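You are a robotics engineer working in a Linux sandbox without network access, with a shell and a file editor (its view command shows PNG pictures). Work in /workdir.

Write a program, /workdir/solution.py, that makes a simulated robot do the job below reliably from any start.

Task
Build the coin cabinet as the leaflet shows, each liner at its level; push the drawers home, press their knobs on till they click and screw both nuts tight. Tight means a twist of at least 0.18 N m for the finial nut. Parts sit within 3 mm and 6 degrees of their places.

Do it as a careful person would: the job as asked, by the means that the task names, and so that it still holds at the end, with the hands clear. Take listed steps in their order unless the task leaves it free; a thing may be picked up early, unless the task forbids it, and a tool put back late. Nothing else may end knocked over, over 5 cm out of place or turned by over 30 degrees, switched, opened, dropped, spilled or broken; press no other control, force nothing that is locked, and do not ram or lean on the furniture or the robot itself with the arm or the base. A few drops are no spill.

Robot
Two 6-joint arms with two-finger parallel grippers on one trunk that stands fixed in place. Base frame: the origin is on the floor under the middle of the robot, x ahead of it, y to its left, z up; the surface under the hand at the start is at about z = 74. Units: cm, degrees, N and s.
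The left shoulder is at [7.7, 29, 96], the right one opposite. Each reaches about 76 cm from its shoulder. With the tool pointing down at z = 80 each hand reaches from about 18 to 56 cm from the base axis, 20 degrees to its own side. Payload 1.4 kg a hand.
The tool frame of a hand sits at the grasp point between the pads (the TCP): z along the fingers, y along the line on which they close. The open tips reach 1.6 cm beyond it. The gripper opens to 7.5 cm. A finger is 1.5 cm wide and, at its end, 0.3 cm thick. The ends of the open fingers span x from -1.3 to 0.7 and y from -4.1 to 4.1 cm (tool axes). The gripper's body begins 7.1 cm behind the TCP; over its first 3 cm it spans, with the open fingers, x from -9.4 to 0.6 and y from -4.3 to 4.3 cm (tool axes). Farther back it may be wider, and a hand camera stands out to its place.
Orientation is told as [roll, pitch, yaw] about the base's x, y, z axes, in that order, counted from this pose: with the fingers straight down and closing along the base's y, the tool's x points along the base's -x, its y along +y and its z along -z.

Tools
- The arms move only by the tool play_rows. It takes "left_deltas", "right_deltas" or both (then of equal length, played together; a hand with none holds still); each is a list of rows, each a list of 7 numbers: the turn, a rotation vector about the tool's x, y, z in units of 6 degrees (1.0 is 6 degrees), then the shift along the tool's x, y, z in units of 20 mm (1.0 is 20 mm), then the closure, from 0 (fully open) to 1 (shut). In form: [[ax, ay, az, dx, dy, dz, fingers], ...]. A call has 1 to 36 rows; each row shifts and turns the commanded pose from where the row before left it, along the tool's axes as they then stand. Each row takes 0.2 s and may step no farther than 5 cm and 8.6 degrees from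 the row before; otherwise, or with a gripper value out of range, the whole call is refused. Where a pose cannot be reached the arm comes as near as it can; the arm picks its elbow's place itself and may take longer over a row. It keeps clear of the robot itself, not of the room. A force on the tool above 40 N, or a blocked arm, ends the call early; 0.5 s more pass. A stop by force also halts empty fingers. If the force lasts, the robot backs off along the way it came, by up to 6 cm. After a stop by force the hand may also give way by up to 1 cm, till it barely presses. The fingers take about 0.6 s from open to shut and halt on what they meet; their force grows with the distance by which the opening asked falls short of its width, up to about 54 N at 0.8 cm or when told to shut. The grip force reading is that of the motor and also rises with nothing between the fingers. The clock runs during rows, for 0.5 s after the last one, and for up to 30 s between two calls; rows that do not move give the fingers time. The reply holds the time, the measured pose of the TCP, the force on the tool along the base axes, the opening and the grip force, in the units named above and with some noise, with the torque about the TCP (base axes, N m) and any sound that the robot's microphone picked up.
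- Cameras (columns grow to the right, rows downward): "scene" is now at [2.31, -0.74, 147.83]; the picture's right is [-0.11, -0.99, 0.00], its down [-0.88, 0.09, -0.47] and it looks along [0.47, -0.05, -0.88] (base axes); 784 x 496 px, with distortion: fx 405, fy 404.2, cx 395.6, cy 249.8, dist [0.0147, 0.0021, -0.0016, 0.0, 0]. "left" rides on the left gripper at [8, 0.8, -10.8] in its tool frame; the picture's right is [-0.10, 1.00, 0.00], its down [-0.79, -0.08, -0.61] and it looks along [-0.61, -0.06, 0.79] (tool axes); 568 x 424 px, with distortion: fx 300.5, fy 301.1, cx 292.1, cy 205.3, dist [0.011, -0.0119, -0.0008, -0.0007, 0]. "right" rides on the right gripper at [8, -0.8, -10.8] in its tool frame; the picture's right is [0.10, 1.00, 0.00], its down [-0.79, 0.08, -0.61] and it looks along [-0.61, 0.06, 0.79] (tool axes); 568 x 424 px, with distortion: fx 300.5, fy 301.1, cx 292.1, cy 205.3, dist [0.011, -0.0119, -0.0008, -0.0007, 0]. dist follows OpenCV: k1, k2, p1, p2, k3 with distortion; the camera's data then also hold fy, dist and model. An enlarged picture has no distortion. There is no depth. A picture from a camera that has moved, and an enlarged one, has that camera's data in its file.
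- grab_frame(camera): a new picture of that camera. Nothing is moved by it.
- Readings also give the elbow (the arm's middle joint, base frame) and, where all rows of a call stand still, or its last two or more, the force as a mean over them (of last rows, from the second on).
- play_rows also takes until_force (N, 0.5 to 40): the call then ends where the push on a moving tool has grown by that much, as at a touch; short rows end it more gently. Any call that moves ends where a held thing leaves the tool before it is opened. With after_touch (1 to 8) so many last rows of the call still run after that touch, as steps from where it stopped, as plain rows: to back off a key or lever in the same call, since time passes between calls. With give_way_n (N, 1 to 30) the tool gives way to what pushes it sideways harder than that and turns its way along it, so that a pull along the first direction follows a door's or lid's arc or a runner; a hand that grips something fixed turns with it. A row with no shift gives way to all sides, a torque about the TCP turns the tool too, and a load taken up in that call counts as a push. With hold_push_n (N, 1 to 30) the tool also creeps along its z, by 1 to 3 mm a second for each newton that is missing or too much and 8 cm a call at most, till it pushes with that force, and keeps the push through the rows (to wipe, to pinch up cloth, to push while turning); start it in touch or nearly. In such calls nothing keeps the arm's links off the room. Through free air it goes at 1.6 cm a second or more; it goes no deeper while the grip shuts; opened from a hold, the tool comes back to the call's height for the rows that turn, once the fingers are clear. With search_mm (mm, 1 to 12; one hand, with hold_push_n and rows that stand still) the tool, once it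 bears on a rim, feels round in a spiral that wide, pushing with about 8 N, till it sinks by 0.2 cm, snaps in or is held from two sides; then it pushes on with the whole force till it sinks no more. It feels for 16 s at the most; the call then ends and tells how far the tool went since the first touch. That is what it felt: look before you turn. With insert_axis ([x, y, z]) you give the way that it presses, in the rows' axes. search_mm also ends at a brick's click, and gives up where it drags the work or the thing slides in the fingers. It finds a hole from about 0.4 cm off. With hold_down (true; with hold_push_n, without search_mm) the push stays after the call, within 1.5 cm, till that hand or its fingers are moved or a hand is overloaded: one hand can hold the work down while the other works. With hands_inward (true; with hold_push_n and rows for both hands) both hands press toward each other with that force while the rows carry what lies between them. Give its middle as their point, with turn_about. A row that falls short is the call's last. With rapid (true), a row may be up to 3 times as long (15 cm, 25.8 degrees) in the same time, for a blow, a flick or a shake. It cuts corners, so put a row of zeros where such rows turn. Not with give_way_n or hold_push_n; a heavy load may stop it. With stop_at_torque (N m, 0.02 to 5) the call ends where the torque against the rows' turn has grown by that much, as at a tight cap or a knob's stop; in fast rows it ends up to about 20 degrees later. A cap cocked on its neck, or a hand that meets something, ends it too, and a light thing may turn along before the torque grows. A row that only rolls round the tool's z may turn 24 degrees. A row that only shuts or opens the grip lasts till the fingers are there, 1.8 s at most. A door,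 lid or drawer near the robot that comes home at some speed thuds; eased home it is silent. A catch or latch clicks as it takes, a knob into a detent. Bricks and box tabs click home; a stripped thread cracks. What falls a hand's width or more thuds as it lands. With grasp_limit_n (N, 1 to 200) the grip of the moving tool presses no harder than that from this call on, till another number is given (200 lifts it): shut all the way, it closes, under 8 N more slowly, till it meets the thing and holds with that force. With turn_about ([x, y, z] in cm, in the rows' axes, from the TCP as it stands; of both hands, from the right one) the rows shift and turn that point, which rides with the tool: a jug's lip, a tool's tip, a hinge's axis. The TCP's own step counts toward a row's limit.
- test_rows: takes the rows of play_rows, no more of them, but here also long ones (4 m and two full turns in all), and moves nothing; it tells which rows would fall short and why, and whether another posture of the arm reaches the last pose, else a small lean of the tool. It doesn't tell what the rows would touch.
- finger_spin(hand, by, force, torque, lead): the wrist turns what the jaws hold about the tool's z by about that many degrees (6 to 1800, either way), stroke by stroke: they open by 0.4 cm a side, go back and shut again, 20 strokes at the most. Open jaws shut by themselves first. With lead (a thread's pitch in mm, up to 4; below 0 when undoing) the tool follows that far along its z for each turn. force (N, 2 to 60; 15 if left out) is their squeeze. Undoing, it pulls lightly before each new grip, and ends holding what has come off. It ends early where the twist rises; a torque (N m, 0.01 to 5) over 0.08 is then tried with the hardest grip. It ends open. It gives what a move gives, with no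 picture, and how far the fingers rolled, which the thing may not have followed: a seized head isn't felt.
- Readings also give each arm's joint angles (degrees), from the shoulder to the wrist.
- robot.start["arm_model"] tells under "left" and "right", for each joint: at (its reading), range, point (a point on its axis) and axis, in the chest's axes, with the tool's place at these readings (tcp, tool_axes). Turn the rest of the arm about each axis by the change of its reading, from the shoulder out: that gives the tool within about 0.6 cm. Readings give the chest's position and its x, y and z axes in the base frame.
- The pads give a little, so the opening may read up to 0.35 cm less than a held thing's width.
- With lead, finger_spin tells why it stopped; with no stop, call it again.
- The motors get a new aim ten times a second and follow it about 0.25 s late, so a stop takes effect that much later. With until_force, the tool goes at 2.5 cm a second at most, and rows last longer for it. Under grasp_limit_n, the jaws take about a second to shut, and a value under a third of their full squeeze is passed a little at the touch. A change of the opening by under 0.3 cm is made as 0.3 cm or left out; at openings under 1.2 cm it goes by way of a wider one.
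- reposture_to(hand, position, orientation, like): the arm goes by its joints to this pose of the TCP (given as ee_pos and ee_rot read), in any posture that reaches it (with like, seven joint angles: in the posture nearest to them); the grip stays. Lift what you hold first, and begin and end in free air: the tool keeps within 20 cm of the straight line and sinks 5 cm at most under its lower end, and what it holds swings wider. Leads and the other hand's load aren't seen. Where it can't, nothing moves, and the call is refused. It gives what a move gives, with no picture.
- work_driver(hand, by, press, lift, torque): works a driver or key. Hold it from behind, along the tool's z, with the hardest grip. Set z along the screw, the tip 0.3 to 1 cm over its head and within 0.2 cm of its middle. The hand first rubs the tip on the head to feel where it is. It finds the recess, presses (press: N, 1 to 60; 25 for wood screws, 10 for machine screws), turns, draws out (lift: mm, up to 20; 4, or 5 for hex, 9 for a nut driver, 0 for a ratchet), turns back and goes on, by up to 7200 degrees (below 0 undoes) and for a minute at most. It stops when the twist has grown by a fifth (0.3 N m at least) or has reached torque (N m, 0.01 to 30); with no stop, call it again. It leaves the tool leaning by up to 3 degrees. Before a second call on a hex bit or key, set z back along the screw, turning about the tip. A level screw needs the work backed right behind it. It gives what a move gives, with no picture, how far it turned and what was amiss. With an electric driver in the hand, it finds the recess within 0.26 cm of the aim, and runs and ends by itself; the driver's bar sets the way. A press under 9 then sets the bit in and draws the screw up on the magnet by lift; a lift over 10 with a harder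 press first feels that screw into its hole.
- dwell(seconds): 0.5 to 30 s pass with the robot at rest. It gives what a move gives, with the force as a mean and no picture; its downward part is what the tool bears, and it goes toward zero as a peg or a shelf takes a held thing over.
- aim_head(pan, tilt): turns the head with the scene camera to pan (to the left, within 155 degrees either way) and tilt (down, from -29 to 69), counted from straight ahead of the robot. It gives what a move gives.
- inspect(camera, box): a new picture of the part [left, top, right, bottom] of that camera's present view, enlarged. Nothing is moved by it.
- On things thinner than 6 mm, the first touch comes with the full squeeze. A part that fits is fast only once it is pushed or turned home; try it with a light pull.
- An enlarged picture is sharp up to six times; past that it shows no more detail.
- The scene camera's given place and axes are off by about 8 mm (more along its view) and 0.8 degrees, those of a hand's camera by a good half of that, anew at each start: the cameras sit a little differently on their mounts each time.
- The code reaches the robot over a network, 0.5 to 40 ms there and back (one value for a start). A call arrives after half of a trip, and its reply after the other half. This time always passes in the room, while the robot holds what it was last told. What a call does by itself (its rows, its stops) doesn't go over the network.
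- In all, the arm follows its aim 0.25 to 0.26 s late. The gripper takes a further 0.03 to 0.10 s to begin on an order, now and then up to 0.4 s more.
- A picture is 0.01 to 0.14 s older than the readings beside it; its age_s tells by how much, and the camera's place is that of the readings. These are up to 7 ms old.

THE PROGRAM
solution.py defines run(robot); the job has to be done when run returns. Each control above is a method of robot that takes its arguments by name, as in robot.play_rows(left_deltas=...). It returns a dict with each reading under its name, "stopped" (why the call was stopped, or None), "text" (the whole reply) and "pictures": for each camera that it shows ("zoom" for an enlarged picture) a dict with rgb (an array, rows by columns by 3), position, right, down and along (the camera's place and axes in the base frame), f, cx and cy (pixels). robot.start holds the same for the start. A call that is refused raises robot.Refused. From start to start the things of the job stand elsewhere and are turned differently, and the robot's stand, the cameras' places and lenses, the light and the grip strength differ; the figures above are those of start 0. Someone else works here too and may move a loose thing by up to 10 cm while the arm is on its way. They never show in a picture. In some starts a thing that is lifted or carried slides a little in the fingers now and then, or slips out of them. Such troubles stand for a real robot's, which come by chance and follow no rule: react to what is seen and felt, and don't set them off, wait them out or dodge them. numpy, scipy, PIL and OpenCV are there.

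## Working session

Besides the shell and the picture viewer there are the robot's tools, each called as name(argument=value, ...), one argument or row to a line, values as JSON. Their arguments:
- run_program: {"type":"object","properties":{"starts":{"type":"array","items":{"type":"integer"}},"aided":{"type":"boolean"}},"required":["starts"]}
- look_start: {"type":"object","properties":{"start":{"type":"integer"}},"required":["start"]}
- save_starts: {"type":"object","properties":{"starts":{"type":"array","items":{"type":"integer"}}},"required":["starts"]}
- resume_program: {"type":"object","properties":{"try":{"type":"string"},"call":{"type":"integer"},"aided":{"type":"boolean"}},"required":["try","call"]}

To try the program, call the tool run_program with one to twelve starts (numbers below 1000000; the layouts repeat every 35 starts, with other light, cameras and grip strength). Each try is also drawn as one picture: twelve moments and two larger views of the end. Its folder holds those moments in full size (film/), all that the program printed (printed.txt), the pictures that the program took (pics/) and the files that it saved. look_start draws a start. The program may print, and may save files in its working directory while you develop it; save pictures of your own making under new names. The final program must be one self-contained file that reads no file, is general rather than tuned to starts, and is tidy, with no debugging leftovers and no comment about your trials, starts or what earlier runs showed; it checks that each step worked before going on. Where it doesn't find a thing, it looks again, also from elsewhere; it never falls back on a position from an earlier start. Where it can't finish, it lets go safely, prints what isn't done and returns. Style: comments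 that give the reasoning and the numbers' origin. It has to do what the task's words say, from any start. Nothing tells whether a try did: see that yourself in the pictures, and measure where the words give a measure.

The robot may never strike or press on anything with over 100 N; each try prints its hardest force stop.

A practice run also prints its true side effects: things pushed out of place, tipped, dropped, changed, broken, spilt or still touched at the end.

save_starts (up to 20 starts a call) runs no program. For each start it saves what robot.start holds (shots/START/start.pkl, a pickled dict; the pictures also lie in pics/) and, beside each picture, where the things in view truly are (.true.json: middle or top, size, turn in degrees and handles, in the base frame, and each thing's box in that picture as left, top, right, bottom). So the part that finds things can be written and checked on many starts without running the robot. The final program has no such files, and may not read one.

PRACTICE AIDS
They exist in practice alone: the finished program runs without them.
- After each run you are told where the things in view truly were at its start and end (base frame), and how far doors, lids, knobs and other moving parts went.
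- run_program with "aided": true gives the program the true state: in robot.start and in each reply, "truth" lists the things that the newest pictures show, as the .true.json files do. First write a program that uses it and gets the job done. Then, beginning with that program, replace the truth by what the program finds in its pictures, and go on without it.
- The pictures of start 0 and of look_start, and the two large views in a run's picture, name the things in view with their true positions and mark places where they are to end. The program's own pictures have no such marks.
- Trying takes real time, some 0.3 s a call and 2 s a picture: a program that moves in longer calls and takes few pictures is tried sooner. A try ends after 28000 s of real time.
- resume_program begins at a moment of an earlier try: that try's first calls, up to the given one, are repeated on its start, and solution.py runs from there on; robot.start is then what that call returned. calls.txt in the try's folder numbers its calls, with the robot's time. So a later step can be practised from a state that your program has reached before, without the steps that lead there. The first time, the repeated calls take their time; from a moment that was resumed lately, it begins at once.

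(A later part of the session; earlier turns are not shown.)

```bash
cd /workdir; cat src/0_head.py src/a_math.py src/b_parts.py src/c_vision.py
```

```text
"""Builds the coin cabinet with two soft arms, guided by the head's and the hands' cameras."""
import contextlib
import itertools
import math
import re
import pickle, sys, time  #DBG

import cv2
import numpy as np
from scipy.linalg import block_diag
from scipy.optimize import linear_sum_assignment
from scipy.spatial.distance import cdist
from scipy.spatial.transform import Rotation
# ---------------------------------------------------------------------------
# Poses are 4 x 4 matrices in cm; angles that people read are in degrees.
# ---------------------------------------------------------------------------
EX, EY, EZ = np.eye(3)


def unit(v):
    v = np.asarray(v, float)
    return v / np.linalg.norm(v, axis=-1, keepdims=True)


def turn(vector):
    """Rotation matrix of a rotation vector in radians."""
    return cv2.Rodrigues(np.asarray(vector, float))[0]


def rot(axis, degrees):
    return turn(np.asarray(axis, float) * math.radians(degrees))


def shortest_turn(a, b):
    """The rotation that takes the unit vector a to b."""
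    axis = np.cross(a, b)
    return turn(unit(axis + 1e-12) * math.atan2(np.linalg.norm(axis), a @ b))


def rotvec(R):
    return Rotation.from_matrix(R[:3, :3]).as_rotvec()


def pose(p=(0, 0, 0), R=None):
    T = np.eye(4)
    T[:3, 3] = p
    if R is not None:
        T[:3, :3] = R
    return T


def flat_pose(x, y, z, yaw):
    return pose((x, y, z), rot(EZ, yaw))


def inv(T):
    return pose(-T[:3, :3].T @ T[:3, 3], T[:3, :3].T)


def at(T, points):
    return np.asarray(points, float) @ T[:3, :3].T + T[:3, 3]


def shifted(T, v):
    """One pose or many, moved by v in the parent's axes."""
    T = np.array(T)
    T[..., :3, 3] += v
    return T


def nudged(T, twist):
    """T shifted by twist[:3] and turned about its own origin by twist[3:], in its parent's axes."""
    return pose(T[:3, 3] + twist[:3], turn(twist[3:]) @ T[:3, :3])


def gap(A, B):
    """The twist for which nudged(B, twist) is A."""
    return np.r_[A[:3, 3] - B[:3, 3], rotvec(A[:3, :3] @ B[:3, :3].T)]


def apart(A, B):
    """Distance (cm) and angle (degrees) between two poses."""
    d = gap(A, B)
    return np.linalg.norm(d[:3]), math.degrees(np.linalg.norm(d[3:]))


def yaw_of(T):
    return math.degrees(math.atan2(T[1, 0], T[0, 0]))


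def wrap(angle, period=360.0):
    return (angle + period / 2) % period - period / 2


def spread(shift, angle):
    """Covariance of a twist from its standard deviations in cm and degrees."""
    return np.diag(np.r_[np.broadcast_to(shift, 3), np.radians(np.broadcast_to(angle, 3))] ** 2)


def box_distance(points, lo, hi):
    """Signed distance of points (n, 3) from boxes (m, 3), as (n, m)."""
    d = np.maximum(lo - points[:, None], points[:, None] - hi)
    return np.linalg.norm(np.maximum(d, 0), axis=2) + np.minimum(d.max(2), 0)


def corners(lo, hi):
    return np.array(list(itertools.product(*zip(lo, hi))))


def spaced(a, b, step):
    """Evenly spaced values from a to b, both included, at most step apart."""
    return np.linspace(a, b, math.ceil(np.linalg.norm(np.subtract(b, a)) / step) + 1)
# ---------------------------------------------------------------------------
# Shapes
# ---------------------------------------------------------------------------
EDGE_NOISE = 0.4    # pixels
SHAPE_ERROR = 0.025  # cm
PIXEL_CENTRE = -0.5


class Shape:
    """Boxes that hide and collide, and edges that a camera can see."""
    step = 0.2   # cm between the samples along an edge

    def __init__(self):
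        self.lo, self.hi = np.zeros((0, 3)), np.zeros((0, 3))
        self.points, self.along = np.zeros((0, 3)), np.zeros((0, 3))
        self.rods = []

    def solid(self, xs, ys, zs):
        span = np.sort([xs, ys, zs], axis=1)
        self.lo, self.hi = np.vstack([self.lo, span[:, 0]]), np.vstack([self.hi, span[:, 1]])
        self.bounds = self.lo.min(0), self.hi.max(0)
        self.corners = corners(*self.bounds)

    def edge(self, a, b):
        a, b = np.array(a, float), np.array(b, float)
        length = np.linalg.norm(b - a)
        n = int(round(length, 1) / self.step + 0.5) - 1
        if n > 0:
            self.points = np.vstack([self.points, np.linspace(a, b, n + 2)[1:-1]])
            self.along = np.vstack([self.along, np.tile((b - a) / length, (n, 1))])

    def frame(self, xs, ys, zs):
        """The edges of a box or, where one span is a single number, of a rectangle."""
        spans = [np.atleast_1d(s) for s in (xs, ys, zs)]
        for k in range(3):
            if len(spans[k]) == 2:
                for corner in itertools.product(*[s[:1] if i == k else s for i, s in enumerate(spans)]):
                    self.edge(corner, [spans[k][1] if i == k else c for i, c in enumerate(corner)])

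    def block(self, xs, ys, zs):
        self.solid(xs, ys, zs)
        self.frame(xs, ys, zs)

    def ring(self, centre, radius, axis=2):
        u, v = np.eye(3)[(axis + 1) % 3], np.eye(3)[(axis + 2) % 3]
        a = np.linspace(0, 2 * np.pi, max(16, int(2 * np.pi * radius / self.step)), endpoint=False)[:, None]
        self.points = np.vstack([self.points, centre + radius * (np.cos(a) * u + np.sin(a) * v)])
        self.along = np.vstack([self.along, np.cos(a) * v - np.sin(a) * u])

    def rod(self, a, b, radius):
        """A round bar; its two contours depend on where it is seen from."""
        a, b = np.array(a, float), np.array(b, float)
        n = max(3, int(round(np.linalg.norm(b - a), 1) / self.step))
        self.rods.append((np.linspace(a, b, n), unit(b - a), radius))

    def outline(self, eye):
        points, along = [self.points], [self.along]
        for line, axis, radius in self.rods:
            side = unit(np.cross(axis, eye - line[0]))
            points += [line + radius * side, line - radius * side]
            along += [np.tile(axis, (2 * len(line), 1))]
        return np.vstack(points), np.vstack(along)


class Turned(Shape):
    """A round part, from its profile of (z, radius) points; only its contour is trusted, as brass glints."""
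    step = 0.06

    def __init__(self, profile, boxes):
        super().__init__()
        self.profile = np.array(profile, float)
        for radius, zs in boxes:
            self.solid(both(radius), both(radius), zs)

    def outline(self, eye):
        z, r = self.profile.T
        dz, dr = np.diff(z), np.diff(r)
        # A band of the profile faces the eye within this angle of the eye's bearing.
        limit = (r[:-1] * dz + dr * (eye[2] - z[:-1])) / np.maximum(math.hypot(*eye[:2]) * dz, 1e-9)
        half = np.arccos(np.clip(limit, -1, 1))
        corners = np.array([(k, half[i]) for i in range(len(dz)) for k in (i, i + 1)])
        path = np.c_[z[corners[:, 0].astype(int)], r[corners[:, 0].astype(int)], corners[:, 1]]
        samples = []
        for a, b in zip(path, path[1:]):
            if a[2] == b[2] and a[2] in (0, np.pi):
                continue
            n = max(1, round(math.hypot(*(b - a)[:2], a[1] * (b[2] - a[2])) / self.step))
            samples += [(a + (b - a) * (i + 0.5) / n, b - a) for i in range(n) if np.abs(b - a).max() > 1e-6]
        if not samples:
            return self.points, self.along
        (height, radius, angle), (up, out, around) = np.array(samples).transpose(1, 2, 0)
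        points, along = [], []
        for hand in (-1, 1):
            bearing = math.atan2(eye[1], eye[0]) + hand * angle
            radial = np.c_[np.cos(bearing), np.sin(bearing), 0 * bearing]
            points.append(radius[:, None] * radial + height[:, None] * EZ)
            along.append(out[:, None] * radial + (hand * around * radius)[:, None] * np.cross(EZ, radial) + up[:, None] * EZ)
        points, along = np.vstack(points), unit(np.vstack(along) + 1e-9)
        ray = points[:, None] + np.linspace(0.1, 3, 20)[:, None] * unit(eye - points)[:, None]
        inside = np.hypot(ray[..., 0], ray[..., 1]) < np.interp(ray[..., 2], z, r, 0, 0) - 0.02
        shown = ~inside.any(1)
        return points[shown], along[shown]


def both(x):
    return -x, x


# The kit, measured in the cameras' pictures. Each part's frame lies under its middle, with x
# toward the cabinet's back and y to the left as it is built in; the plinth's frame is the cabinet's.
TABLE_Z, TRAY_HEIGHT, TOP_REST = 74.0, 0.8, 1.6
PLINTH_HEIGHT, ROD_Y, ROD_TIP = 1.68, 6.5, 15.9
SIDE_FOOT, SIDE_HEIGHT, RAIL_TOPS = 1.38, 12.0, (3.33, 6.14, 8.95)
TOP_FOOT, TOP_THICKNESS = SIDE_FOOT + SIDE_HEIGHT, 1.17
DRAWER_FRONT, DRAWER_LEVELS = -5.46, (PLINTH_HEIGHT,) + tuple(SIDE_FOOT + z for z in RAIL_TOPS)
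DRAWER_LENGTH, DRAWER_WALL, LINER_SEAT = 9.57, 1.2, (4.94, 0, 0.36)
KNOB_HOLE, KNOB_LENGTH, PIN_LENGTH = 1.2, 1.8, 0.7
# A nut sits on the rod's tip this far above the top, and its thread takes it down by a millimetre a turn.
NUT_WIDTH, NUT_RUN, NUT_PITCH = 2.6, 0.65, 0.1
WELL_RADII = {'green': 0.95, 'red': 1.01, 'blue': 1.12, 'orange': 1.28}


def plinth_shape():
    s = Shape()
    s.block(both(6.6), both(8.5), (0, PLINTH_HEIGHT))
    s.frame(-6.68, both(2.22), (0.27, 1.45))
    for k in both(1):
        s.frame(both(5.59), (k * 5.76, k * 7.3), PLINTH_HEIGHT)
        s.rod((0, k * ROD_Y, PLINTH_HEIGHT + 0.3), (0, k * ROD_Y, ROD_TIP - 0.4), 0.24)
        s.solid(both(0.16), (k * ROD_Y - 0.16, k * ROD_Y + 0.16), (PLINTH_HEIGHT, ROD_TIP))
    return s


def side_shape(inward):
    s = Shape()
    s.block(both(5.5), both(0.66), (0, SIDE_HEIGHT))
    s.ring((0, 0, SIDE_HEIGHT), 0.35)
    proud = (inward * 0.66, inward * 1.22)
    for z in RAIL_TOPS:
        s.block((-5.42, 4.12), proud, (z - 0.3, z))
    for strip in ((4.12, 4.5), (5.12, 5.49)):
        s.block(strip, proud, (0.53, SIDE_HEIGHT - 0.53))
    return s


def back_shape():
    s = Shape()
    s.block(both(0.25), both(5.75), (0, 11.5))
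    return s


def drawer_shape():
    """Its frame lies under the middle of the front face."""
    s = Shape()
    s.block((0, 0.79), both(5.74), (0, 2.3))
    s.ring((0, 0, KNOB_HOLE), 0.46, 0)
    s.frame((0.79, 9.57), both(5.73), (0, 1.2))
    s.frame((0.79, 9.09), both(5.22), (0.36, 1.2))
    s.solid((0.79, 9.57), both(5.73), (0, 0.36))
    s.solid((9.09, 9.57), both(5.73), (0, 1.2))
    for k in both(1):
        s.solid((0.79, 9.57), (k * 5.22, k * 5.73), (0, 1.2))
    return s


def liner_shape(well):
    s = Shape()
    s.block(both(4.05), both(5.1), (0, 0.55))
    s.block(both(0.21), both(1.35), (0.55, 1.8))
    for x, y in itertools.product(both(2.2), (-3.3, 0, 3.3)):
        s.ring((x, y, 0.55), well)
    return s


def top_shape():
    s = Shape()
    s.block(both(6.1), both(8.0), (0, TOP_THICKNESS))
    s.block((-2.76, 1.1), both(2.96), (TOP_THICKNESS, 2.4))
    s.frame((4.48, 5.08), both(4.54), TOP_THICKNESS)
    for y in both(ROD_Y):
        s.ring((0, y, TOP_THICKNESS), 0.35)
    return s


def board_shape():
    s = Shape()
    s.block(both(0.3), both(4.5), (0, 4.0))
    s.frame(-0.31, both(3.65), (1.69, 3.6))
    return s


def tray_shape(half_width, holders):
    s = Shape()
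    s.block(both(17.24), both(half_width), (0, TRAY_HEIGHT))
    s.frame(both(16.77), both(half_width - 0.47), TRAY_HEIGHT)
    for xs, ys, height in holders:
        s.block(xs, ys, (TRAY_HEIGHT, TRAY_HEIGHT + height))
    return s


def slab(xs, ys, zs):
    s = Shape()
    s.solid(xs, ys, zs)
    return s


KNOB_HOLDERS = [(-14.0 + 5.2 * i, -13.22) for i in range(4)]
SHAPES = {
    'plinth': plinth_shape(), 'left side': side_shape(-1), 'right side': side_shape(1), 'back': back_shape(),
    'drawer': drawer_shape(), 'top': top_shape(), 'board': board_shape(),
    **{colour: liner_shape(well) for colour, well in WELL_RADII.items()},
    # A knob's frame lies where its pin leaves it, with z away from the pin.
    'knob': Turned([(-0.7, 0), (-0.7, 0.29), (-0.63, 0.35), (0, 0.35), (0, 0.7), (0.4, 0.9), (1.5, 0.9), (1.8, 0.6), (1.8, 0)],
                   [(0.3, (-0.7, 0)), (0.8, (0, 1.8))]),
    'nut': Turned([(0, 0), (0, 1.3), (1.6, 1.3), (1.6, 1.24), (1.95, 1.02), (2.25, 0.58), (2.42, 0)],
                  [(1.15, (0, 1.8)), (0.7, (1.8, 2.4))]),
    'left tray': tray_shape(15.5, [((8.55, 11.45), (2.85, 15.15), 0.3), ((8.55, 11.45), (-15.15, -2.85), 0.3),
                                   ((14.38, 16.02), both(6.49), 2.3)]),
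    'right tray': tray_shape(15.97, [((14.3, 16.2), (-14.73, -4.35), 1.1)]
                             + [((x - 1.02, x + 1.02), (y - 1.02, y + 1.02), 0.68) for x, y in KNOB_HOLDERS]),
}
# The top lies on battens.
SHAPES['right tray'].solid((4.9, 16.7), (-0.6, 15.0), (TRAY_HEIGHT, TOP_REST - 0.05))
# ---------------------------------------------------------------------------
# Seeing: the known shapes are laid over the pictures and pulled onto the edges in them.
# ---------------------------------------------------------------------------
class Body:
    """A part, a hand or a camera: a pose in its parent's frame and how well that is known."""
    found = True

    def __init__(self, name, shape=None, T=None, cov=None, parent=None):
        self.name, self.shape, self.parent = name, shape, parent
        self.T = np.eye(4) if T is None else T
        self.cov = spread(1, 3) if cov is None else cov

    @property
    def world(self):
        return self.T if self.parent is None else self.parent.world @ self.T

    def move_to(self, world):
        self.T = world if self.parent is None else inv(self.parent.world) @ world

    def attach(self, parent):
        world, self.parent = self.world, parent
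        self.move_to(world)

    def lineage(self):
        return [self] + ([] if self.parent is None else self.parent.lineage())


def camera_pose(picture):
    axes = np.column_stack([picture['right'], picture['down'], picture['along']])
    return pose(picture['position'], Rotation.from_matrix(axes).as_matrix())


class View:
    """One picture with its lens. The camera is a Body, so that a fit can correct it."""

    def __init__(self, picture, camera):
        self.camera = camera
        self.rgb = np.ascontiguousarray(picture['rgb'])
        self.size = np.array(self.rgb.shape[1::-1])
        self.f = np.array([picture['f'], picture.get('fy', picture['f'])], float)
        self.centre = np.array([picture['cx'], picture['cy']], float) + PIXEL_CENTRE
        self.dist = np.array(picture.get('dist', np.zeros(5)), float)
        # A soft logarithm makes an edge in shadow count like one in the light.
        self.tone = np.log(cv2.GaussianBlur(self.rgb.astype(np.float32), (0, 0), 0.7) + 25.0)
        self.usable = np.zeros(self.rgb.shape[:2], np.uint8)
        self.usable[3:-5, 3:-3] = 1

    def project(self, points):
        """Pixels and depths of points in the base frame."""
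        c = at(inv(self.camera.world), points)
        depth = c[..., 2]
        x, y = (np.clip(c[..., i] / np.maximum(depth, 0.1), -2, 2) for i in (0, 1))
        k1, k2, p1, p2, k3 = self.dist
        r2 = np.minimum(x * x + y * y, 2.5)
        radial = 1 + r2 * (k1 + r2 * (k2 + r2 * k3))
        xd = x * radial + 2 * p1 * x * y + p2 * (r2 + 2 * x * x)
        yd = y * radial + p1 * (r2 + 2 * y * y) + 2 * p2 * x * y
        return np.stack([xd, yd], -1) * self.f + self.centre, depth

    def rays(self, pixels):
        K = np.array([[self.f[0], 0, self.centre[0]], [0, self.f[1], self.centre[1]], [0, 0, 1]])
        xy = cv2.undistortPoints(np.asarray(pixels, float).reshape(-1, 1, 2), K, self.dist)[:, 0]
        return unit(np.c_[xy, np.ones(len(xy))]) @ self.camera.world[:3, :3].T

    def on_level(self, pixels, z):
        """Where the rays through these pixels meet the level z."""
        d, eye = self.rays(pixels), self.camera.world[:3, 3]
        return eye + d * ((z - eye[2]) / d[:, 2:])

    def shows(self, pixels):
        px = np.rint(pixels).astype(int)
        ok = np.all((px >= 0) & (px < self.size), axis=-1)
        px = np.clip(px, 0, self.size - 1)
        return ok & (self.usable[px[..., 1], px[..., 0]] > 0)

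    def cover(self, points):
        """Leave out the part of the picture that a solid with these corners takes up."""
        fill_hull(self.usable, self.project(points)[0], 0)

    def cover_balls(self, centres, radii):
        sight = unit(centres - self.camera.world[:3, 3])
        u = unit(np.cross(sight, self.camera.world[:3, 1]))
        angles = np.linspace(0, 2 * np.pi, 10, endpoint=False)[:, None, None]
        pixels, depths = self.project(centres + (1.1 * radii + 0.2)[:, None] * (np.cos(angles) * u + np.sin(angles) * np.cross(sight, u)))
        for k in np.flatnonzero(depths.min(0) > 1):
            fill_hull(self.usable, pixels[:, k], 0)

    def sample(self, image, pixels):
        grid = np.asarray(pixels, np.float32)
        shape = grid.shape[:-1]
        grid = grid.reshape(shape[0], -1, 2)
        out = cv2.remap(image, grid[..., 0], grid[..., 1], cv2.INTER_LINEAR, borderMode=cv2.BORDER_REPLICATE)
        return out.reshape(shape + image.shape[2:])


def hidden(points, eye, bodies):
    """Which points are cut off from the eye by a solid of one of the bodies."""
    out = np.zeros(len(points), bool)
    start = points + 0.04 * unit(eye - points)
    for body in bodies:
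        back = inv(body.world)
        p = at(back, start)
        d = at(back, eye) - p
        d[np.abs(d) < 1e-9] = 1e-9
        lo, hi = body.shape.bounds
        a, b = (lo - p) / d, (hi - p) / d
        near = np.flatnonzero(~out & (np.maximum(np.minimum(a, b).max(1), 0) < np.minimum(np.maximum(a, b).min(1), 1)))
        if len(near):
            p, d = p[near, None], d[near, None]
            a, b = (body.shape.lo + 0.005 - p) / d, (body.shape.hi - 0.005 - p) / d
            out[near] = (np.maximum(np.minimum(a, b).max(2), 0) < np.minimum(np.maximum(a, b).min(2), 1)).any(1)
    return out


class Trace:
    """The visible outline of one body in one view, with the picture's edges across it."""

    def __init__(self, view, body, blockers, reach):
        self.view, self.body, self.reach = view, body, reach
        T, eye = body.world, view.camera.world[:3, 3]
        local, along = body.shape.outline(at(inv(T), eye))
        points = at(T, local)
        px, depth = view.project(points)
        step = view.project(at(T, local + 0.02 * along))[0] - px
        length = np.linalg.norm(step, axis=1)
        per_cm = view.f[0] / np.maximum(depth, 1)
        # Edges seen end on tell nothing, and samples nearer than 3 pixels tell the same.
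        keep = (depth > 2) & view.shows(px) & (length > 0.005 * per_cm)
        share = np.minimum(length / 0.02 * body.shape.step / 3.0, 1)
        keep &= np.diff(np.floor(np.cumsum(share)), prepend=0) > 0
        self.index = np.flatnonzero(keep)
        blockers = [b for b in blockers if b is not body or not isinstance(b.shape, Turned)]
        if len(self.index):
            self.index = self.index[~hidden(points[self.index], eye, blockers)]
        self.local, self.pixels = local[self.index], px[self.index]
        self.noise = np.hypot(EDGE_NOISE, SHAPE_ERROR * per_cm[self.index])
        self.count = len(self.index)
        if self.count:
            tangent = unit(step[self.index])
            self.normal = tangent[:, ::-1] * (1, -1)
            if reach:
                self.read_edges(tangent)

    def read_edges(self, tangent):
        view = self.view
        across = np.arange(-self.reach - 3, self.reach + 4)
        line = self.pixels[:, None] + across[:, None] * self.normal[:, None]
        strip = line[:, :, None] + np.arange(-2, 3)[:, None] * tangent[:, None, None]
        tone = view.sample(view.tone, strip).mean(2)
        slope = (tone[:, 2:] - tone[:, :-2]) / 2
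        grey = slope.mean(2, keepdims=True)
        # A change of hue counts more than one of brightness, which grain and shadows also make.
        power = np.sqrt(grey[..., 0] ** 2 + 2 * ((slope - grey) ** 2).sum(2))
        left, mid, right = power[:, 1:-3], power[:, 2:-2], power[:, 3:-1]
        crisp = mid - 0.7 * np.minimum(power[:, :-4], power[:, 4:])
        peak = (mid > left) & (mid >= right) & view.shows(line[:, 3:-3])
        self.strength = np.where(peak, np.clip((crisp - 0.006) / 0.03, 0, 1), 0)
        self.offset = across[3:-3] + 0.5 * (left - right) / np.minimum(left - 2 * mid + right, -1e-9) * peak

    def moved(self):
        """How far each sample now lies across its edge from where the picture was read."""
        return ((self.view.project(at(self.body.world, self.local))[0] - self.pixels) * self.normal).sum(1)

    def slopes(self, free):
        """Derivatives of moved() by the twists of the free bodies."""
        view = self.view
        points = at(self.body.world, self.local)
        cam = view.camera.world
        c = at(inv(cam), points)
        n = self.normal * view.f
        g = (np.c_[n, -(n * c[:, :2]).sum(1) / c[:, 2]] / c[:, 2:]) @ cam[:3, :3].T
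        J = np.zeros((self.count, 6 * len(free)))
        carried, carrying = self.body.lineage(), view.camera.lineage()
        for i, body in enumerate(free):
            sign = (body in carried) - (body in carrying)
            if sign:
                axes = np.eye(3) if body.parent is None else body.parent.world[:3, :3]
                J[:, 6 * i:6 * i + 6] = sign * np.c_[g @ axes, np.cross(points - body.world[:3, 3], g) @ axes]
        return J

    def match(self, width):
        """Per sample, the way to the likeliest edge within about width pixels, and its weight."""
        way = self.offset - self.moved()[:, None]
        merit = self.strength * np.exp(-0.5 * (way / width) ** 2)
        best = merit.argmax(1)
        rows = np.arange(self.count)
        return way[rows, best], merit[rows, best]

    def commit(self):
        """Forget all edges but the ones on which the samples lie now."""
        way = np.abs(self.offset - self.moved()[:, None]) + 99 * (self.strength == 0)
        self.strength = self.strength * ((way == way.min(1, keepdims=True)) & (way < 1.2 + self.noise[:, None]))


def coarse_search(traces, free, prior, rng):
    """The twist, drawn from the prior, under which most samples fall on edges."""
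    J = np.vstack([t.slopes(free) for t in traces])
    reach = traces[0].reach
    strength = np.vstack([t.strength for t in traces]).astype(np.float32)
    pick = rng.permutation(len(J))[:500]
    J, strength = J[pick], strength[pick]
    root = np.linalg.cholesky(prior)
    # Search along the few directions of the prior that move the outline most.
    _, gain, basis = np.linalg.svd(J @ root / math.sqrt(len(J)), full_matrices=False)
    basis = basis[gain > 0.5]
    if not len(basis):
        return np.zeros(len(prior))
    gain = gain[:len(basis)]
    A = (J @ root @ basis.T).astype(np.float32)
    rows = np.arange(len(J))[:, None] * (2 * reach + 3)
    draws = rng.normal(size=(len(basis), 2500)) * 1.3
    draws[:, 0] = 0
    for width in np.geomspace(max(reach / 8, 1.2), 1.0, 5):
        ridge = np.zeros_like(strength)
        for k in range(-int(3 * width), int(3 * width) + 1):
            moved = np.roll(strength, k, 1)
            moved[:, :max(k, 0)] = moved[:, moved.shape[1] + min(k, 0):] = 0
            ridge = np.maximum(ridge, moved * math.exp(-0.5 * (k / width) ** 2))
        ridge = np.pad(ridge, ((0, 0), (1, 1))).ravel()
        cols = np.clip(np.rint(A @ draws.astype(np.float32)).astype(int) + reach + 1, 0, 2 * reach + 2)
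        score = ridge[rows + cols].mean(0) - 0.002 * (draws ** 2).sum(0)
        elite = draws[:, np.argsort(-score)[:40]]
        draws = np.repeat(elite, 25, 1)
        draws += rng.normal(size=draws.shape) * np.minimum(0.7 * width / gain, 0.6)[:, None]
        draws[:, ::25] = elite
    return root @ basis.T @ elite[:, 0]


def doubt_of(bodies):
    return block_diag(*[b.cov + 1e-12 * np.eye(6) for b in bodies])


def set_poses(bodies, poses):
    for body, T in zip(bodies, poses):
        body.T = T


def nudge_all(bodies, twist):
    for i, body in enumerate(bodies):
        body.T = nudged(body.T, twist[6 * i:6 * i + 6])


def refine(traces, free, start, widths):
    """Least squares on the traces' matches, and on the free bodies' poses as they were at the start.

    Each free body gets its new covariance as .found_cov.
    """
    info = np.linalg.inv(doubt_of(free))
    for width in widths:
        off = np.concatenate([gap(b.T, T) for b, T in zip(free, start)])
        H, pull = info.copy(), -info @ off
        for t in traces:
            way, weight = t.match(width)
            J = t.slopes(free)
            # Neighbouring samples share their errors: a trace counts as 30 samples at most.
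            weight = weight * min(1, 30 / t.count) / t.noise ** 2
            H += J.T @ (J * weight[:, None])
            pull += J.T @ (way * weight)
        nudge_all(free, np.linalg.solve(H, pull))
    cov = np.linalg.inv(H)
    for i, body in enumerate(free):
        body.found_cov = cov[6 * i:6 * i + 6, 6 * i:6 * i + 6]


def fit(views, seen, free, blockers, searches=None, start=None):
    """Correct the poses of the free bodies so that the seen ones lie on the views' edges.

    searches lists pairs like (seen, free) for which a coarse search comes first. The free bodies' doubts
    are counted from start, or else from where they are. Returns the traces.
    """
    rng = np.random.default_rng(0)
    start = start or [b.T for b in free]

    def trace(bodies, reach):
        traces = [Trace(v, b, blockers, reach) for v in views for b in bodies]
        return [t for t in traces if t.count >= 3]

    for shown, moved in [(seen, free)] if searches is None else searches:
        traces = trace(shown, 0)
        if traces:
            J = np.vstack([t.slopes(moved) for t in traces])
            doubt = np.percentile(np.sqrt(((J @ doubt_of(moved)) * J).sum(1)), 85)
            if doubt > 1.0:
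                traces = trace(shown, int(np.clip(3 * doubt + 2, 5, 70)))
                nudge_all(moved, coarse_search(traces, moved, doubt_of(moved), rng))
    for widths in ((2.5, 2.0, 1.5), (1.5, 1.0, 1.0, 0.8, 0.8)):
        traces = trace(seen, 6)
        refine(traces, free, start, widths)
    return traces


def support(traces, bodies):
    """The share of the bodies' visible outline that lies on edges, and the number of samples that do."""
    good = total = 0
    for t in traces:
        if t.body in bodies:
            way, weight = t.match(0.7 + 0.7 * t.noise[:, None])
            good, total = good + int(((np.abs(way) < 0.8 + t.noise) & (weight > 0.15)).sum()), total + t.count
    return good / max(total, 1), good
```

```bash
cd /workdir; cat src/d_kin.py src/e_find.py src/f_plan.py
```

```text
# ---------------------------------------------------------------------------
# The arm's geometry, reduced from robot.start["arm_model"]. Joint vectors here are
# (azimuth, shoulder, elbow, wrist pitch, wrist yaw, roll) in degrees, the last two
# counted from a straight wrist with the camera under it. All functions take many at once.
# ---------------------------------------------------------------------------
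SHOULDER_OUT, UPPER_ARM, FOREARM, FOREARM_BEND, WRIST_LINK = 2.0, 26.4, 25.22, 13.76, 7.4
TCP_FROM_WRIST = np.array([4.4, 0.0, 16.64])
JOINT_LOW = np.array([-100, -88, 2, -88, -88, -118.0])
JOINT_HIGH = np.array([100, 118, 175, 88, 88, 118.0])


def skeleton(q, base):
    """Shoulder, elbow, forearm's end, wrist centre and wrist motor as (..., 5, 3), and the tool's pose."""
    azimuth, shoulder, elbow, pitch, yaw, roll = np.moveaxis(np.radians(q), -1, 0)[..., None]
    out = np.cos(azimuth) * EX + np.sin(azimuth) * EY
    across = np.cos(azimuth) * EY - np.sin(azimuth) * EX

    def leaning(angle):
        return np.sin(angle) * out + np.cos(angle) * EZ

    link, under = leaning(shoulder + elbow + pitch), leaning(shoulder + elbow + pitch + np.pi / 2)
    steps = [base + SHOULDER_OUT * out, UPPER_ARM * leaning(shoulder),
             FOREARM * leaning(shoulder + elbow - math.radians(FOREARM_BEND)), WRIST_LINK * link, -4.5 * under]
    joints = np.cumsum(np.stack(steps, -2), -2)
    z = np.cos(yaw) * link + np.sin(yaw) * across
    side = np.cos(yaw) * across - np.sin(yaw) * link
    T = np.zeros(np.shape(q)[:-1] + (4, 4))
    T[..., :3, 0] = np.cos(roll) * under + np.sin(roll) * side
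    T[..., :3, 1] = np.cos(roll) * side - np.sin(roll) * under
    T[..., :3, 2] = z
    T[..., :3, 3] = joints[..., 3, :] + T[..., :3, :3] @ TCP_FROM_WRIST
    T[..., 3, 3] = 1
    return joints, T


def posture(T, base, offsets=0):
    """Joint readings for tool poses, and how many degrees they keep from the limits (< 0: beyond)."""
    x, z = T[..., :3, 0], T[..., :3, 2]
    wrist = T[..., :3, 3] - T[..., :3, :3] @ TCP_FROM_WRIST - base
    azimuth = np.arctan2(wrist[..., 1], wrist[..., 0])
    c, s = np.cos(azimuth), np.sin(azimuth)
    yaw = np.arcsin(np.clip(c * z[..., 1] - s * z[..., 0], -1, 1))
    lean = np.arctan2(c * z[..., 0] + s * z[..., 1], z[..., 2]) % (2 * np.pi)
    x_out, x_across = c * x[..., 0] + s * x[..., 1], c * x[..., 1] - s * x[..., 0]
    x_link = np.sin(lean) * x_out + np.cos(lean) * x[..., 2]
    roll = np.arctan2(np.cos(yaw) * x_across - np.sin(yaw) * x_link, np.cos(lean) * x_out - np.sin(lean) * x[..., 2])
    r = np.hypot(wrist[..., 0], wrist[..., 1]) - SHOULDER_OUT - WRIST_LINK * np.sin(lean)
    h = wrist[..., 2] - WRIST_LINK * np.cos(lean)
    cos_bend = (r * r + h * h - UPPER_ARM ** 2 - FOREARM ** 2) / (2 * UPPER_ARM * FOREARM)
    bend = np.arccos(np.clip(cos_bend, -1, 1))
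    shoulder = np.arctan2(r, h) - np.arctan2(FOREARM * np.sin(bend), UPPER_ARM + FOREARM * np.cos(bend))
    elbow = bend + math.radians(FOREARM_BEND)
    q = np.degrees(np.stack([azimuth, shoulder, elbow, lean - shoulder - elbow, yaw, roll], -1)) - offsets
    slack = np.minimum(q - JOINT_LOW, JOINT_HIGH - q).min(-1)
    # Near full stretch a centimetre of reach counts like 5 degrees of a joint.
    return q, np.minimum(slack, 5 * (UPPER_ARM + FOREARM - np.hypot(r, h)))


def line(A, B, step=1.0, angle=5.0):
    """Poses from A (left out) straight to B, no farther apart than step (cm) and angle."""
    distance, turned = apart(A, B)
    n = max(1, math.ceil(distance / step), math.ceil(turned / angle))
    d = gap(B, A)
    return [nudged(A, d * i / n) for i in range(1, n + 1)]
# ---------------------------------------------------------------------------
# Finding things with no idea where they are: the head's pictures are redrawn as seen from
# straight above, and each part's upper face is tried at every place and turn.
# ---------------------------------------------------------------------------
MAP_CORNER, MAP_SIZE, MAP_STEP, POOL = np.array([12.0, -64.0]), (720, 1280), 0.1, 4
# Colours as log(red / green), log(blue / green) and log(green), less those of the table top,
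# which takes out the light's and the camera's cast.
COLOURS = {'mahogany': (0.37, 0.0, -0.72), 'tray': (-0.13, 0.2, 0.0), 'green': (-0.76, -0.05, -0.27),
           'red': (0.73, 0.19, -0.9), 'blue': (-0.53, 0.75, -0.57), 'orange': (0.34, -0.47, -0.38)}
# For each kind: the height of the face that is searched for, and its colour.
FACES = {'left tray': (TRAY_HEIGHT, 'tray'), 'right tray': (TRAY_HEIGHT, 'tray'), 'plinth': (PLINTH_HEIGHT, 'mahogany'),
         'top': (TOP_THICKNESS, 'mahogany'), 'left side': (SIDE_HEIGHT, 'mahogany'), 'right side': (SIDE_HEIGHT, 'mahogany'),
         'back': (11.5, None), 'drawer': (1.2, None), 'board': (4.0, 'mahogany'),
         **{colour: (0.55, colour) for colour in WELL_RADII}}


def log_colour(rgb):
    red, green, blue = np.moveaxis(np.log(np.asarray(rgb, np.float32) + 4), -1, 0)
    return np.stack([red - green, blue - green, green], -1)


def likeness(colour, name):
    return np.exp(-0.5 * (((colour - np.float32(COLOURS[name])) / np.float32((0.1, 0.1, 0.5))) ** 2).sum(-1))


def cell_of(xy):
    return (np.asarray(xy)[..., :2] - MAP_CORNER) / MAP_STEP


def fill_hull(image, pixels, value=1):
    """Paint the convex hull of (column, row) points."""
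    hull = cv2.convexHull(np.rint(np.clip(pixels, -5000, 5000) * 8).astype(np.int32))
    cv2.fillConvexPoly(image, hull, value, cv2.LINE_8, 3)


class Overview:
    """The head camera's pictures of the whole table, coarsest first."""

    def __init__(self, views):
        self.views, self.eye = views, views[0].camera.world[:3, 3]
        self.maps, self.table = {}, 0
        colour = self.from_above(TABLE_Z)[::5, ::5].reshape(-1, 3)
        wood = (colour[:, 0] > 0.15) & (colour[:, 0] < 0.55) & (colour[:, 1] < -0.25) & (colour[:, 2] > 4.2)
        self.maps, self.table = {}, np.median(colour[wood], 0)

    def from_above(self, level):
        level = round(level, 1)
        if level not in self.maps:
            # The way from the table into a picture is smooth: it is worked out at every 8th cell.
            cells = np.moveaxis(np.mgrid[3.5:MAP_SIZE[0]:8, 3.5:MAP_SIZE[1]:8], 0, -1)
            points = np.dstack([cells * MAP_STEP + MAP_CORNER, np.full(cells.shape[:2], level)])
            rgb = np.zeros(MAP_SIZE + (3,), np.uint8)
            for view in self.views:
                pixels = cv2.resize(view.project(points)[0].astype(np.float32), MAP_SIZE[::-1])
                shown = cv2.remap(view.usable, pixels, None, cv2.INTER_NEAREST) > 0
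                np.copyto(rgb, view.sample(view.rgb, pixels), where=shown[..., None])
            self.maps[level] = np.where(rgb.any(2, keepdims=True), log_colour(rgb) - self.table, np.float32(0))
        return self.maps[level]

    def flattened(self, points, level):
        """The cells, as (column, row), on which points fall in the view from above."""
        return cell_of(self.eye + (points - self.eye) * ((level - self.eye[2]) / (points[:, 2:] - self.eye[2])))[:, ::-1]

    def layers(self, level, material):
        """Pooled maps of edges in 8 directions, then of the material, then of its absence."""
        colour = self.from_above(level)
        smooth = cv2.GaussianBlur(colour * np.float32((1.5, 1.5, 1)), (0, 0), 1.0)
        dx, dy = (cv2.Sobel(smooth, -1, *order, scale=1 / 8) for order in ((0, 1), (1, 0)))
        xx, yy, xy = ((a * b) @ np.ones(3, np.float32) for a, b in ((dx, dx), (dy, dy), (dx, dy)))
        layers = []
        for k in range(8):
            c, s = math.cos(k * np.pi / 8), math.sin(k * np.pi / 8)
            across, along = s * s * xx - 2 * s * c * xy + c * c * yy, c * c * xx + 2 * s * c * xy + s * s * yy
            edge = np.clip((np.sqrt(np.abs(across)) - np.sqrt(np.abs(along)) - 0.015) / 0.04, 0, 1)
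            layers.append(cv2.dilate(edge, np.ones((7, 7))))
        like = cv2.blur(likeness(colour, material), (5, 5)) if material else 0 * xx
        return np.rint(100 * np.array(layers + [like, 1 - like])[:, ::POOL, ::POOL]).astype(np.int16)

    def guesses(self, kind, foot, yaws, count, near=None):
        """The poses at which the kind's upper face matches best, within near = (point, radius)."""
        shape, (height, material) = SHAPES[kind], FACES[kind]
        on_face = np.flatnonzero(np.abs(shape.points[:, 2] - height) < 1e-6)
        on_face = on_face[np.linspace(0, len(on_face) - 1, 90).astype(int)]
        lo, hi = shape.points[on_face, :2].min(0), shape.points[on_face, :2].max(0)
        inset = np.minimum(0.8, (hi - lo) / 2)
        rim = np.array([(a, b) for a in np.linspace(0, 1, 9) for b in np.linspace(0, 1, 9) if {a, b} & {0, 1}])
        spots = np.vstack([shape.points[on_face, :2], lo + inset + rim * (hi - lo - 2 * inset), lo - 0.8 + rim * (hi - lo + 1.6)])
        headings = np.arctan2(shape.along[on_face, 1], shape.along[on_face, 0])
        pad = 66
        layers = np.pad(self.layers(foot + height, material), ((0, 0), (pad, pad), (pad, pad)))
        rows, columns = np.array(MAP_SIZE) // POOL
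        scores = np.zeros((len(yaws), rows, columns), np.int16)
        for score, yaw in zip(scores, np.radians(yaws)):
            cells = np.rint(spots @ turn(yaw * EZ)[:2, :2].T / (MAP_STEP * POOL)).astype(int) + pad
            which = np.r_[np.rint((headings + yaw) * 8 / np.pi).astype(int) % 8, [8] * len(rim), [9] * len(rim)]
            for k, (i, j) in zip(which, cells):
                score += layers[k, i:i + rows, j:j + columns]
        places = np.moveaxis(np.mgrid[:rows, :columns], 0, -1) * MAP_STEP * POOL + MAP_CORNER
        if near is not None:
            scores[:, np.linalg.norm(places - near[0][:2], axis=-1) > near[1]] = 0
        found = []
        for _ in range(count):
            k, i, j = np.unravel_index(scores.argmax(), scores.shape)
            found.append(flat_pose(*places[i, j], foot, yaws[k]))
            scores[np.abs(wrap(yaws - yaws[k])) < 15, max(i - 4, 0):i + 5, max(j - 4, 0):j + 5] = 0
        return found

    def coloured(self, part):
        """Whether a liner has its own colour; the other parts are told apart by their shapes."""
        if part.kind not in WELL_RADII:
            return True
        spots = [(x, y, 0.55) for x in (-3.5, -0.8, 0.8, 3.5) for y in (-4.5, -1.7, 1.7, 4.5)]
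        view = self.views[0]
        colour = log_colour(view.sample(view.rgb, view.project(at(part.world, spots))[0])) - self.table
        return max(WELL_RADII, key=lambda name: likeness(colour, name).sum()) == part.kind

    def brass(self, level, known):
        """How much each cell looks like brass: as red as the table, far less blue, not dark, and none of the known bodies."""
        colour = cv2.GaussianBlur(self.from_above(level), (0, 0), 0.8)
        mask = np.clip((-colour[..., 1] - 0.15) / 0.2, 0, 1) * np.clip((0.3 - colour[..., 0]) / 0.08, 0, 1)
        mask *= colour[..., 2] > -1.2
        # The glints are white; they lie inside the patches.
        mask = cv2.morphologyEx(mask, cv2.MORPH_CLOSE, cv2.getStructuringElement(cv2.MORPH_ELLIPSE, (7, 7)))
        for body in known:
            for lo, hi in zip(body.shape.lo, body.shape.hi):
                fill_hull(mask, self.flattened(at(body.world, corners(lo - 0.1, hi + 0.1)), level), 0)
        return mask

    def silhouette(self, body, level, corner, size):
        patch = np.zeros(size, np.float32)
        ring = np.array([(math.cos(a), math.sin(a), 0) for a in np.linspace(0, 2 * np.pi, 16, endpoint=False)])
        rings = [self.flattened(at(body.world, r * ring + z * EZ), level) - corner[::-1] for z, r in body.shape.profile]
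        for a, b in zip(rings, rings[1:]):
            fill_hull(patch, np.vstack([a, b]))
        return patch

    def explain(self, mask, level, body):
        """Shift a round part onto the brass near it. Returns how well they agree, from 0 to 1."""
        corner = np.rint(self.flattened(at(body.T, [(0, 0, 0.8)]), level)[0, ::-1]).astype(int) - 30
        patch = self.silhouette(body, level, corner, (61, 61))
        window = cv2.getRectSubPix(mask, (77, 77), tuple(float(c) for c in corner[::-1] + 30))
        # Brass just outside of the silhouette speaks against it as much as a gap inside.
        halo = cv2.dilate(patch, cv2.getStructuringElement(cv2.MORPH_ELLIPSE, (13, 13))) - patch
        inside, outside = (cv2.matchTemplate(window, image, cv2.TM_CCORR) for image in (patch, halo))
        _, agreement, _, (j, i) = cv2.minMaxLoc(inside / (patch.sum() + outside))
        body.T = shifted(body.T, (np.array([i, j, 8]) - 8) * MAP_STEP)
        return agreement


def sheet_corners(view, table):
    """The leaflet's corners in the picture, clockwise from the top left: the topmost large white patch."""
    colour = log_colour(cv2.blur(view.rgb, (2, 2))) - table
    white = (colour[..., 1] > 0.25) & (colour[..., 2] > -0.1) & (np.abs(colour[..., 0] + 0.15) < 0.2) & (view.usable > 0)
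    white = cv2.morphologyEx(white.astype(np.uint8), cv2.MORPH_OPEN, np.ones((3, 3)))
    outlines = cv2.findContours(cv2.dilate(white, np.ones((2, 2))), cv2.RETR_EXTERNAL, cv2.CHAIN_APPROX_SIMPLE)[0]
    large = [o for o in outlines if cv2.contourArea(o) > 3000]
    if not large:
        return None
    hull = cv2.convexHull(min(large, key=lambda o: o[:, 0, 1].min()))
    quad = cv2.approxPolyN(hull.astype(np.float32), 4).reshape(4, 2)
    return quad[np.argsort(np.arctan2(*(quad - quad.mean(0)).T[::-1]))]


# The leaflet is an A3 sheet that leans back by 30 degrees. The parts boxes of its steps 4 to 7
# show each level's liner at these places, in cm from the top left corner.
SHEET, SHEET_LEAN = (42.0, 29.7), 30
LINER_ICONS = ((29.2, 3.9), (37.3, 3.9), (4.9, 12.6), (13.0, 12.6))


def liner_order(view, quad):
    """The liners' colours from the lowest drawer up; quad holds the sheet's corners in the view."""
    H = cv2.getPerspectiveTransform(np.float32([(0, 0), (1, 0), (1, 1), (0, 1)]) * np.float32(SHEET), np.float32(quad))
    # Hue and strength of the printed colours against the white paper, as in log_colour.
    prints = {'green': (-0.7, -0.2), 'red': (1.0, 0.0), 'blue': (-0.5, 0.55), 'orange': (0.55, -0.7)}
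    match = []
    for icon in LINER_ICONS:
        spots = np.dstack(np.meshgrid(np.linspace(-1.1, 0.9, 21), np.linspace(-0.8, 0.8, 17))) + icon
        colour = log_colour(view.sample(view.rgb, cv2.perspectiveTransform(spots, H))).reshape(-1, 3)
        tint = colour[:, :2] - np.median(colour[:, :2], 0)
        tint = tint[np.argsort(-np.linalg.norm(tint, axis=1))[:25]].mean(0)
        match.append(unit(list(prints.values())) @ unit(tint))
    levels, colours = linear_sum_assignment(match, maximize=True)
    sure = np.array(match)[levels, colours].min() > 0.6
    return [list(prints)[k] for k in colours] if sure else None
# ---------------------------------------------------------------------------
# Keeping clear: the arm is a cloud of balls (x, y, z, radius), the room a set of boxes.
# The hand's sizes come from the data sheet and from its outline in the head's camera.
# ---------------------------------------------------------------------------
FULL_OPENING, FINGERTIP = 7.5, 1.6
# A finger is a wedge with a flat inner face. Per z of the tool: x from, x to, thickness.
FINGER = np.array([(-6.5, -9.4, 1.0, 2.7), (-5, -9.2, 0.9, 2.4), (-4, -6.2, 0.85, 2.0), (-3, -4.6, 0.8, 1.5),
                   (-1.5, -3.2, 0.72, 0.9), (0, -2.1, 0.68, 0.55), (FINGERTIP, -0.8, 0.65, 0.3)])
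TRAVEL_MARGIN = 1.3     # cm; the soft arm trails its path by up to a centimetre
JOINT_REACH = np.array([0.75, 0.75, 0.65, 0.4, 0.3, 0.2])    # cm that a degree of each joint moves the hand


def finger_balls():
    balls = []
    for z in 1.45 - np.cumsum(np.r_[0, np.linspace(0.3, 0.8, 14)]):
        lo, hi, thickness = (np.interp(z, FINGER[:, 0], FINGER[:, k]) for k in (1, 2, 3))
        r = thickness / 2
        balls += [(x, r, z, r) for x in spaced(lo + r, hi - r, max(0.5, 1.5 * r))]
        if r > 0.4:
            balls += [(x, thickness - 0.2, z, 0.2) for x in (lo + 0.2, hi - 0.2)]
    return np.array(balls)


def palm_balls():
    rail = [(x, y, -7.5, 1.25) for x in spaced(-8.5, 0.2, 1.5) for y in spaced(-3.6, 3.6, 1.5)]
    motor = [(-4.4, 0, z, 3.1) for z in (-10.5, -12.5, -14.5)] + [(-8.2, y, -9.6, 1.7) for y in both(0.7)]
    camera = [(x, 0, -12.3, 1.9) for x in (0, 2.2, 4.4, 6.6)] + [(9.0, y, -12.1, 2.1) for y in both(0.8)]
    return np.array(rail + motor + camera)


FINGER_BALLS, PALM_BALLS = finger_balls(), palm_balls()
# The links' balls as weights on the skeleton's points, and their radii with a margin.
LINK_WEIGHTS = np.vstack([np.linspace(a, b, n + 1)[1:] for a, b, n in zip(np.eye(5), np.eye(5)[1:], (6, 7, 2, 1))])
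LINK_RADII = np.repeat([5.0, 4.8, 4.2, 4.0], (6, 7, 2, 1))
# The robot's own parts: the plate that carries the arms, the head's mast and the arms' feet. The robot cuts
# a move short where these balls round the hand would meet them; the sizes are those that test_rows tells.
PLATE, MAST = ((-25, 16.5), both(43.6), (79, 86.5)), ((-10, 9), both(9), (60, 155))
TRUNK = Body('trunk', slab(*PLATE))
for spans in (MAST, ((-1, 13), (23, 37), (86, 103)), ((-1, 13), (-37, -23), (86, 103))):
    TRUNK.shape.solid(*spans)
GUARD_BALLS = np.array([(x, k * y, z, r) for k in both(1) for x, y, z, r in (
    (0, 3.6, 1.8, 1.2), (-1.1, 3.4, -2, 2.6), (-0.6, 5.1, -5.5, 2.2), (-7.2, 4.1, -6.6, 3.2), (-4.5, 0, -11.8, 2.8), (8.4, 0, -12, 2.1))])


def hand_balls(opening):
    finger = FINGER_BALLS + (0, opening / 2, 0, 0)
    return np.vstack([finger, finger * (1, -1, 1, 1), PALM_BALLS])


def skin(body, frame):
    """Points on the faces of the body's boxes, as balls in the given frame."""
    points = []
    for lo, hi in zip(body.shape.lo, body.shape.hi):
        grid = np.stack(np.meshgrid(*[spaced(a, b, 1.2) for a, b in zip(lo, hi)]), -1).reshape(-1, 3)
        points.append(grid[((grid == lo) | (grid == hi)).any(1)])
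    points = at(inv(frame) @ body.world, np.vstack(points))
    return np.c_[points, np.zeros(len(points))]


def placed(balls, T):
    """The balls' centres at each of the poses, as (poses, balls, 3)."""
    return balls[:, :3] @ np.swapaxes(T[:, :3, :3], 1, 2) + T[:, None, :3, 3]


def clearance(centres, radii, bodies, cap=TRAVEL_MARGIN):
    """For each set of centres, the least gap between its balls and the bodies, up to cap."""
    points, radius = centres.reshape(-1, 3), np.tile(radii, len(centres))
    low, high = np.ascontiguousarray(points.T) - radius - cap, np.ascontiguousarray(points.T) + radius + cap
    lowest, highest = low.min(1), high.max(1)
    gaps = np.full(len(points), cap)
    for body in bodies:
        T = body.world
        box = at(T, body.shape.corners)
        lo, hi = box.min(0), box.max(0)
        if np.all(lowest < hi) and np.all(highest > lo):
            near = np.flatnonzero(np.all(low < hi[:, None], 0) & np.all(high > lo[:, None], 0))
            if len(near):
                distance = box_distance(at(inv(T), points[near]), body.shape.lo, body.shape.hi).min(1)
                gaps[near] = np.minimum(gaps[near], distance - radius[near])
    return gaps.reshape(centres.shape[:2]).min(1)


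class Limb:
    """An arm's geometry, with what the cameras have shown about the errors of its readings.

    The errors are a twist of the arm's base (cm, radians), a fixed offset of each joint and a
    second offset of each that changes as the arm moves (degrees). Postures are readings.
    """
    DRIFT = np.array([0.08, 0.12, 0.12, 0.35, 0.35, 0.35])

    def __init__(self, side):
        self.side, self.base = side, np.array([6.0, 30.0 * side, 96.0])
        self.errors = np.zeros(18)
        self.doubt = block_diag(spread((1.2, 1.2, 0.6), 0.8), np.diag(np.r_[[0.5] * 3, [2.5] * 3, self.DRIFT] ** 2))
        self.q, self.opening, self.other = np.zeros(6), FULL_OPENING, None
        # After mishaps: how much more room the trunk is given (cm), and the postures in which they came about.
        self.shyness, self.taboos = 0.0, []

    def mounting(self, errors):
        return nudged(pose(self.base), errors[:6]) @ pose(-self.base)

    def forward(self, q, errors=None):
        """The skeleton's points and the tool's pose as they truly are at the readings q."""
        errors = self.errors if errors is None else errors
        joints, T = skeleton(q + errors[6:12] + errors[12:], self.base)
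        return at(self.mounting(errors), joints), self.mounting(errors) @ T

    def backward(self, T):
        return posture(inv(self.mounting(self.errors)) @ T, self.base, self.errors[6:12] + self.errors[12:])

    def balls(self):
        """The whole arm where it is now, without the small balls of the fingers' upper corners."""
        joints, T = self.forward(self.q)
        hand = hand_balls(self.opening)
        hand = hand[hand[:, 3] != 0.2]
        return np.vstack([at(T, hand[:, :3]), LINK_WEIGHTS @ joints]), np.r_[hand[:, 3], LINK_RADII]

    def room(self, q, bodies, opening, cargo=None, wary=True):
        """The clearance at each posture from the bodies and, if wary, from the other arm."""
        joints, T = self.forward(q)
        hand = hand_balls(opening) if cargo is None else np.vstack([hand_balls(opening), cargo])
        centres, radii = np.hstack([placed(hand, T), LINK_WEIGHTS @ joints]), np.r_[hand[:, 3], LINK_RADII]
        room = np.minimum(clearance(centres, radii, bodies), clearance(placed(GUARD_BALLS, T), GUARD_BALLS[:, 3] + self.shyness, [TRUNK]))
        if wary:
            theirs, sizes = self.other.balls()
            reach = radii + sizes.max() + TRAVEL_MARGIN
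            i, j = np.nonzero(np.all((centres > theirs.min(0) - reach[:, None]) & (centres < theirs.max(0) + reach[:, None]), 2))
            if len(i):
                np.minimum.at(room, i, (cdist(centres[i, j], theirs) - sizes).min(1) - radii[j] - 0.7)
        return room

    def unlucky(self, q):
        """How much each posture is like those in which the present step has failed, 1 for each that it equals."""
        return sum(np.exp(-np.sum(((q - taboo) / (10, 10, 10, 20, 20, 20)) ** 2, -1)) for taboo in self.taboos) + 0 * q[..., 0]

    def route(self, goal, bodies, opening, cargo=None, upright=None):
        """Postures that lead from here to the goal through free air, or None.

        upright is a direction in the tool's frame that has to stay within 25 degrees of straight up.
        """
        ends = np.array([self.q, goal])
        end_places, end_room = self.forward(ends)[1][:, :3, 3], self.room(ends, bodies, opening, cargo)

        def free(q):
            T = self.forward(q)[1]
            # The full margin is asked for only away from the two ends, which may be tight.
            need = np.minimum((end_room + slope * cdist(T[:, :3, 3], end_places)).min(1), margin) - 0.05
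            level = upright is None or (T[:, 2, :3] @ upright > math.cos(math.radians(25)))
            return (self.room(q, bodies, opening, cargo) >= need) & level

        def advance(a, b):
            """The farthest posture on the way from a to b that can be come to, and whether it is b."""
            q = spaced(a * JOINT_REACH, b * JOINT_REACH, 0.8) / JOINT_REACH
            for i in range(1, len(q), 12):
                good = free(q[i:i + 12])
                if not good.all():
                    return q[max(0, i + good.argmin() - 3)], False
            return b, True

        def grow(tree, target):
            """A tree is a list of ways from its root; the one that ends nearest to the target is carried on."""
            way = tree[cdist([target * JOINT_REACH], [w[-1] * JOINT_REACH for w in tree]).argmin()]
            end, arrived = advance(way[-1], target)
            if np.abs(end - way[-1]).max() > 0.1:
                tree += [way + [(way[-1] + end) / 2], way + [(way[-1] + end) / 2, end]]
                way = tree[-1]
            return way, arrived

        def sample(scatter):
            """A posture near the straight way, with the hand drawn back and raised."""
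            while True:
                q = ends[0] + np.clip(rng.uniform(-0.3, 1.3), 0, 1) * (ends[1] - ends[0]) + scatter * rng.normal(size=6)
                T = self.forward(q)[1]
                if upright is not None:
                    T[:3, :3] = shortest_turn(T[:3, :3] @ upright, EZ) @ T[:3, :3]
                inward = unit((self.base - T[:3, 3]) * (1, 1, 0))
                q, slack = self.backward(shifted(T, rng.random(3) ** 2 @ [22 * EZ, -10 * T[:3, 2], 15 * inward]))
                if slack > 2 or rng.random() < 0.02:
                    return np.clip(q, JOINT_LOW + 2, JOINT_HIGH - 2)

        slope, margin = 0.2, TRAVEL_MARGIN
        if advance(*ends)[1]:
            return ends
        # Two trees grow from the ends, by turns toward a random posture and toward each other.
        rng, trees = np.random.default_rng(0), [[[q]] for q in ends]
        for i in range(600):
            if i == 80:
                slope, margin = 0.05, 0.7 * TRAVEL_MARGIN
            mine = grow(trees[i % 2], sample(min(i / 6, 25)))[0]
            theirs, met = grow(trees[1 - i % 2], mine[-1])
            if met:
                rest, way = (mine + theirs[::-1])[::1 - 2 * (i % 2)], [ends[0]]
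                while len(rest) > 1:
                    rest = rest[next(k for k in range(len(rest) - 1, 0, -1) if k == 1 or advance(rest[0], rest[k])[1]):]
                    way.append(rest[0])
                return np.array(way)
        return None
```

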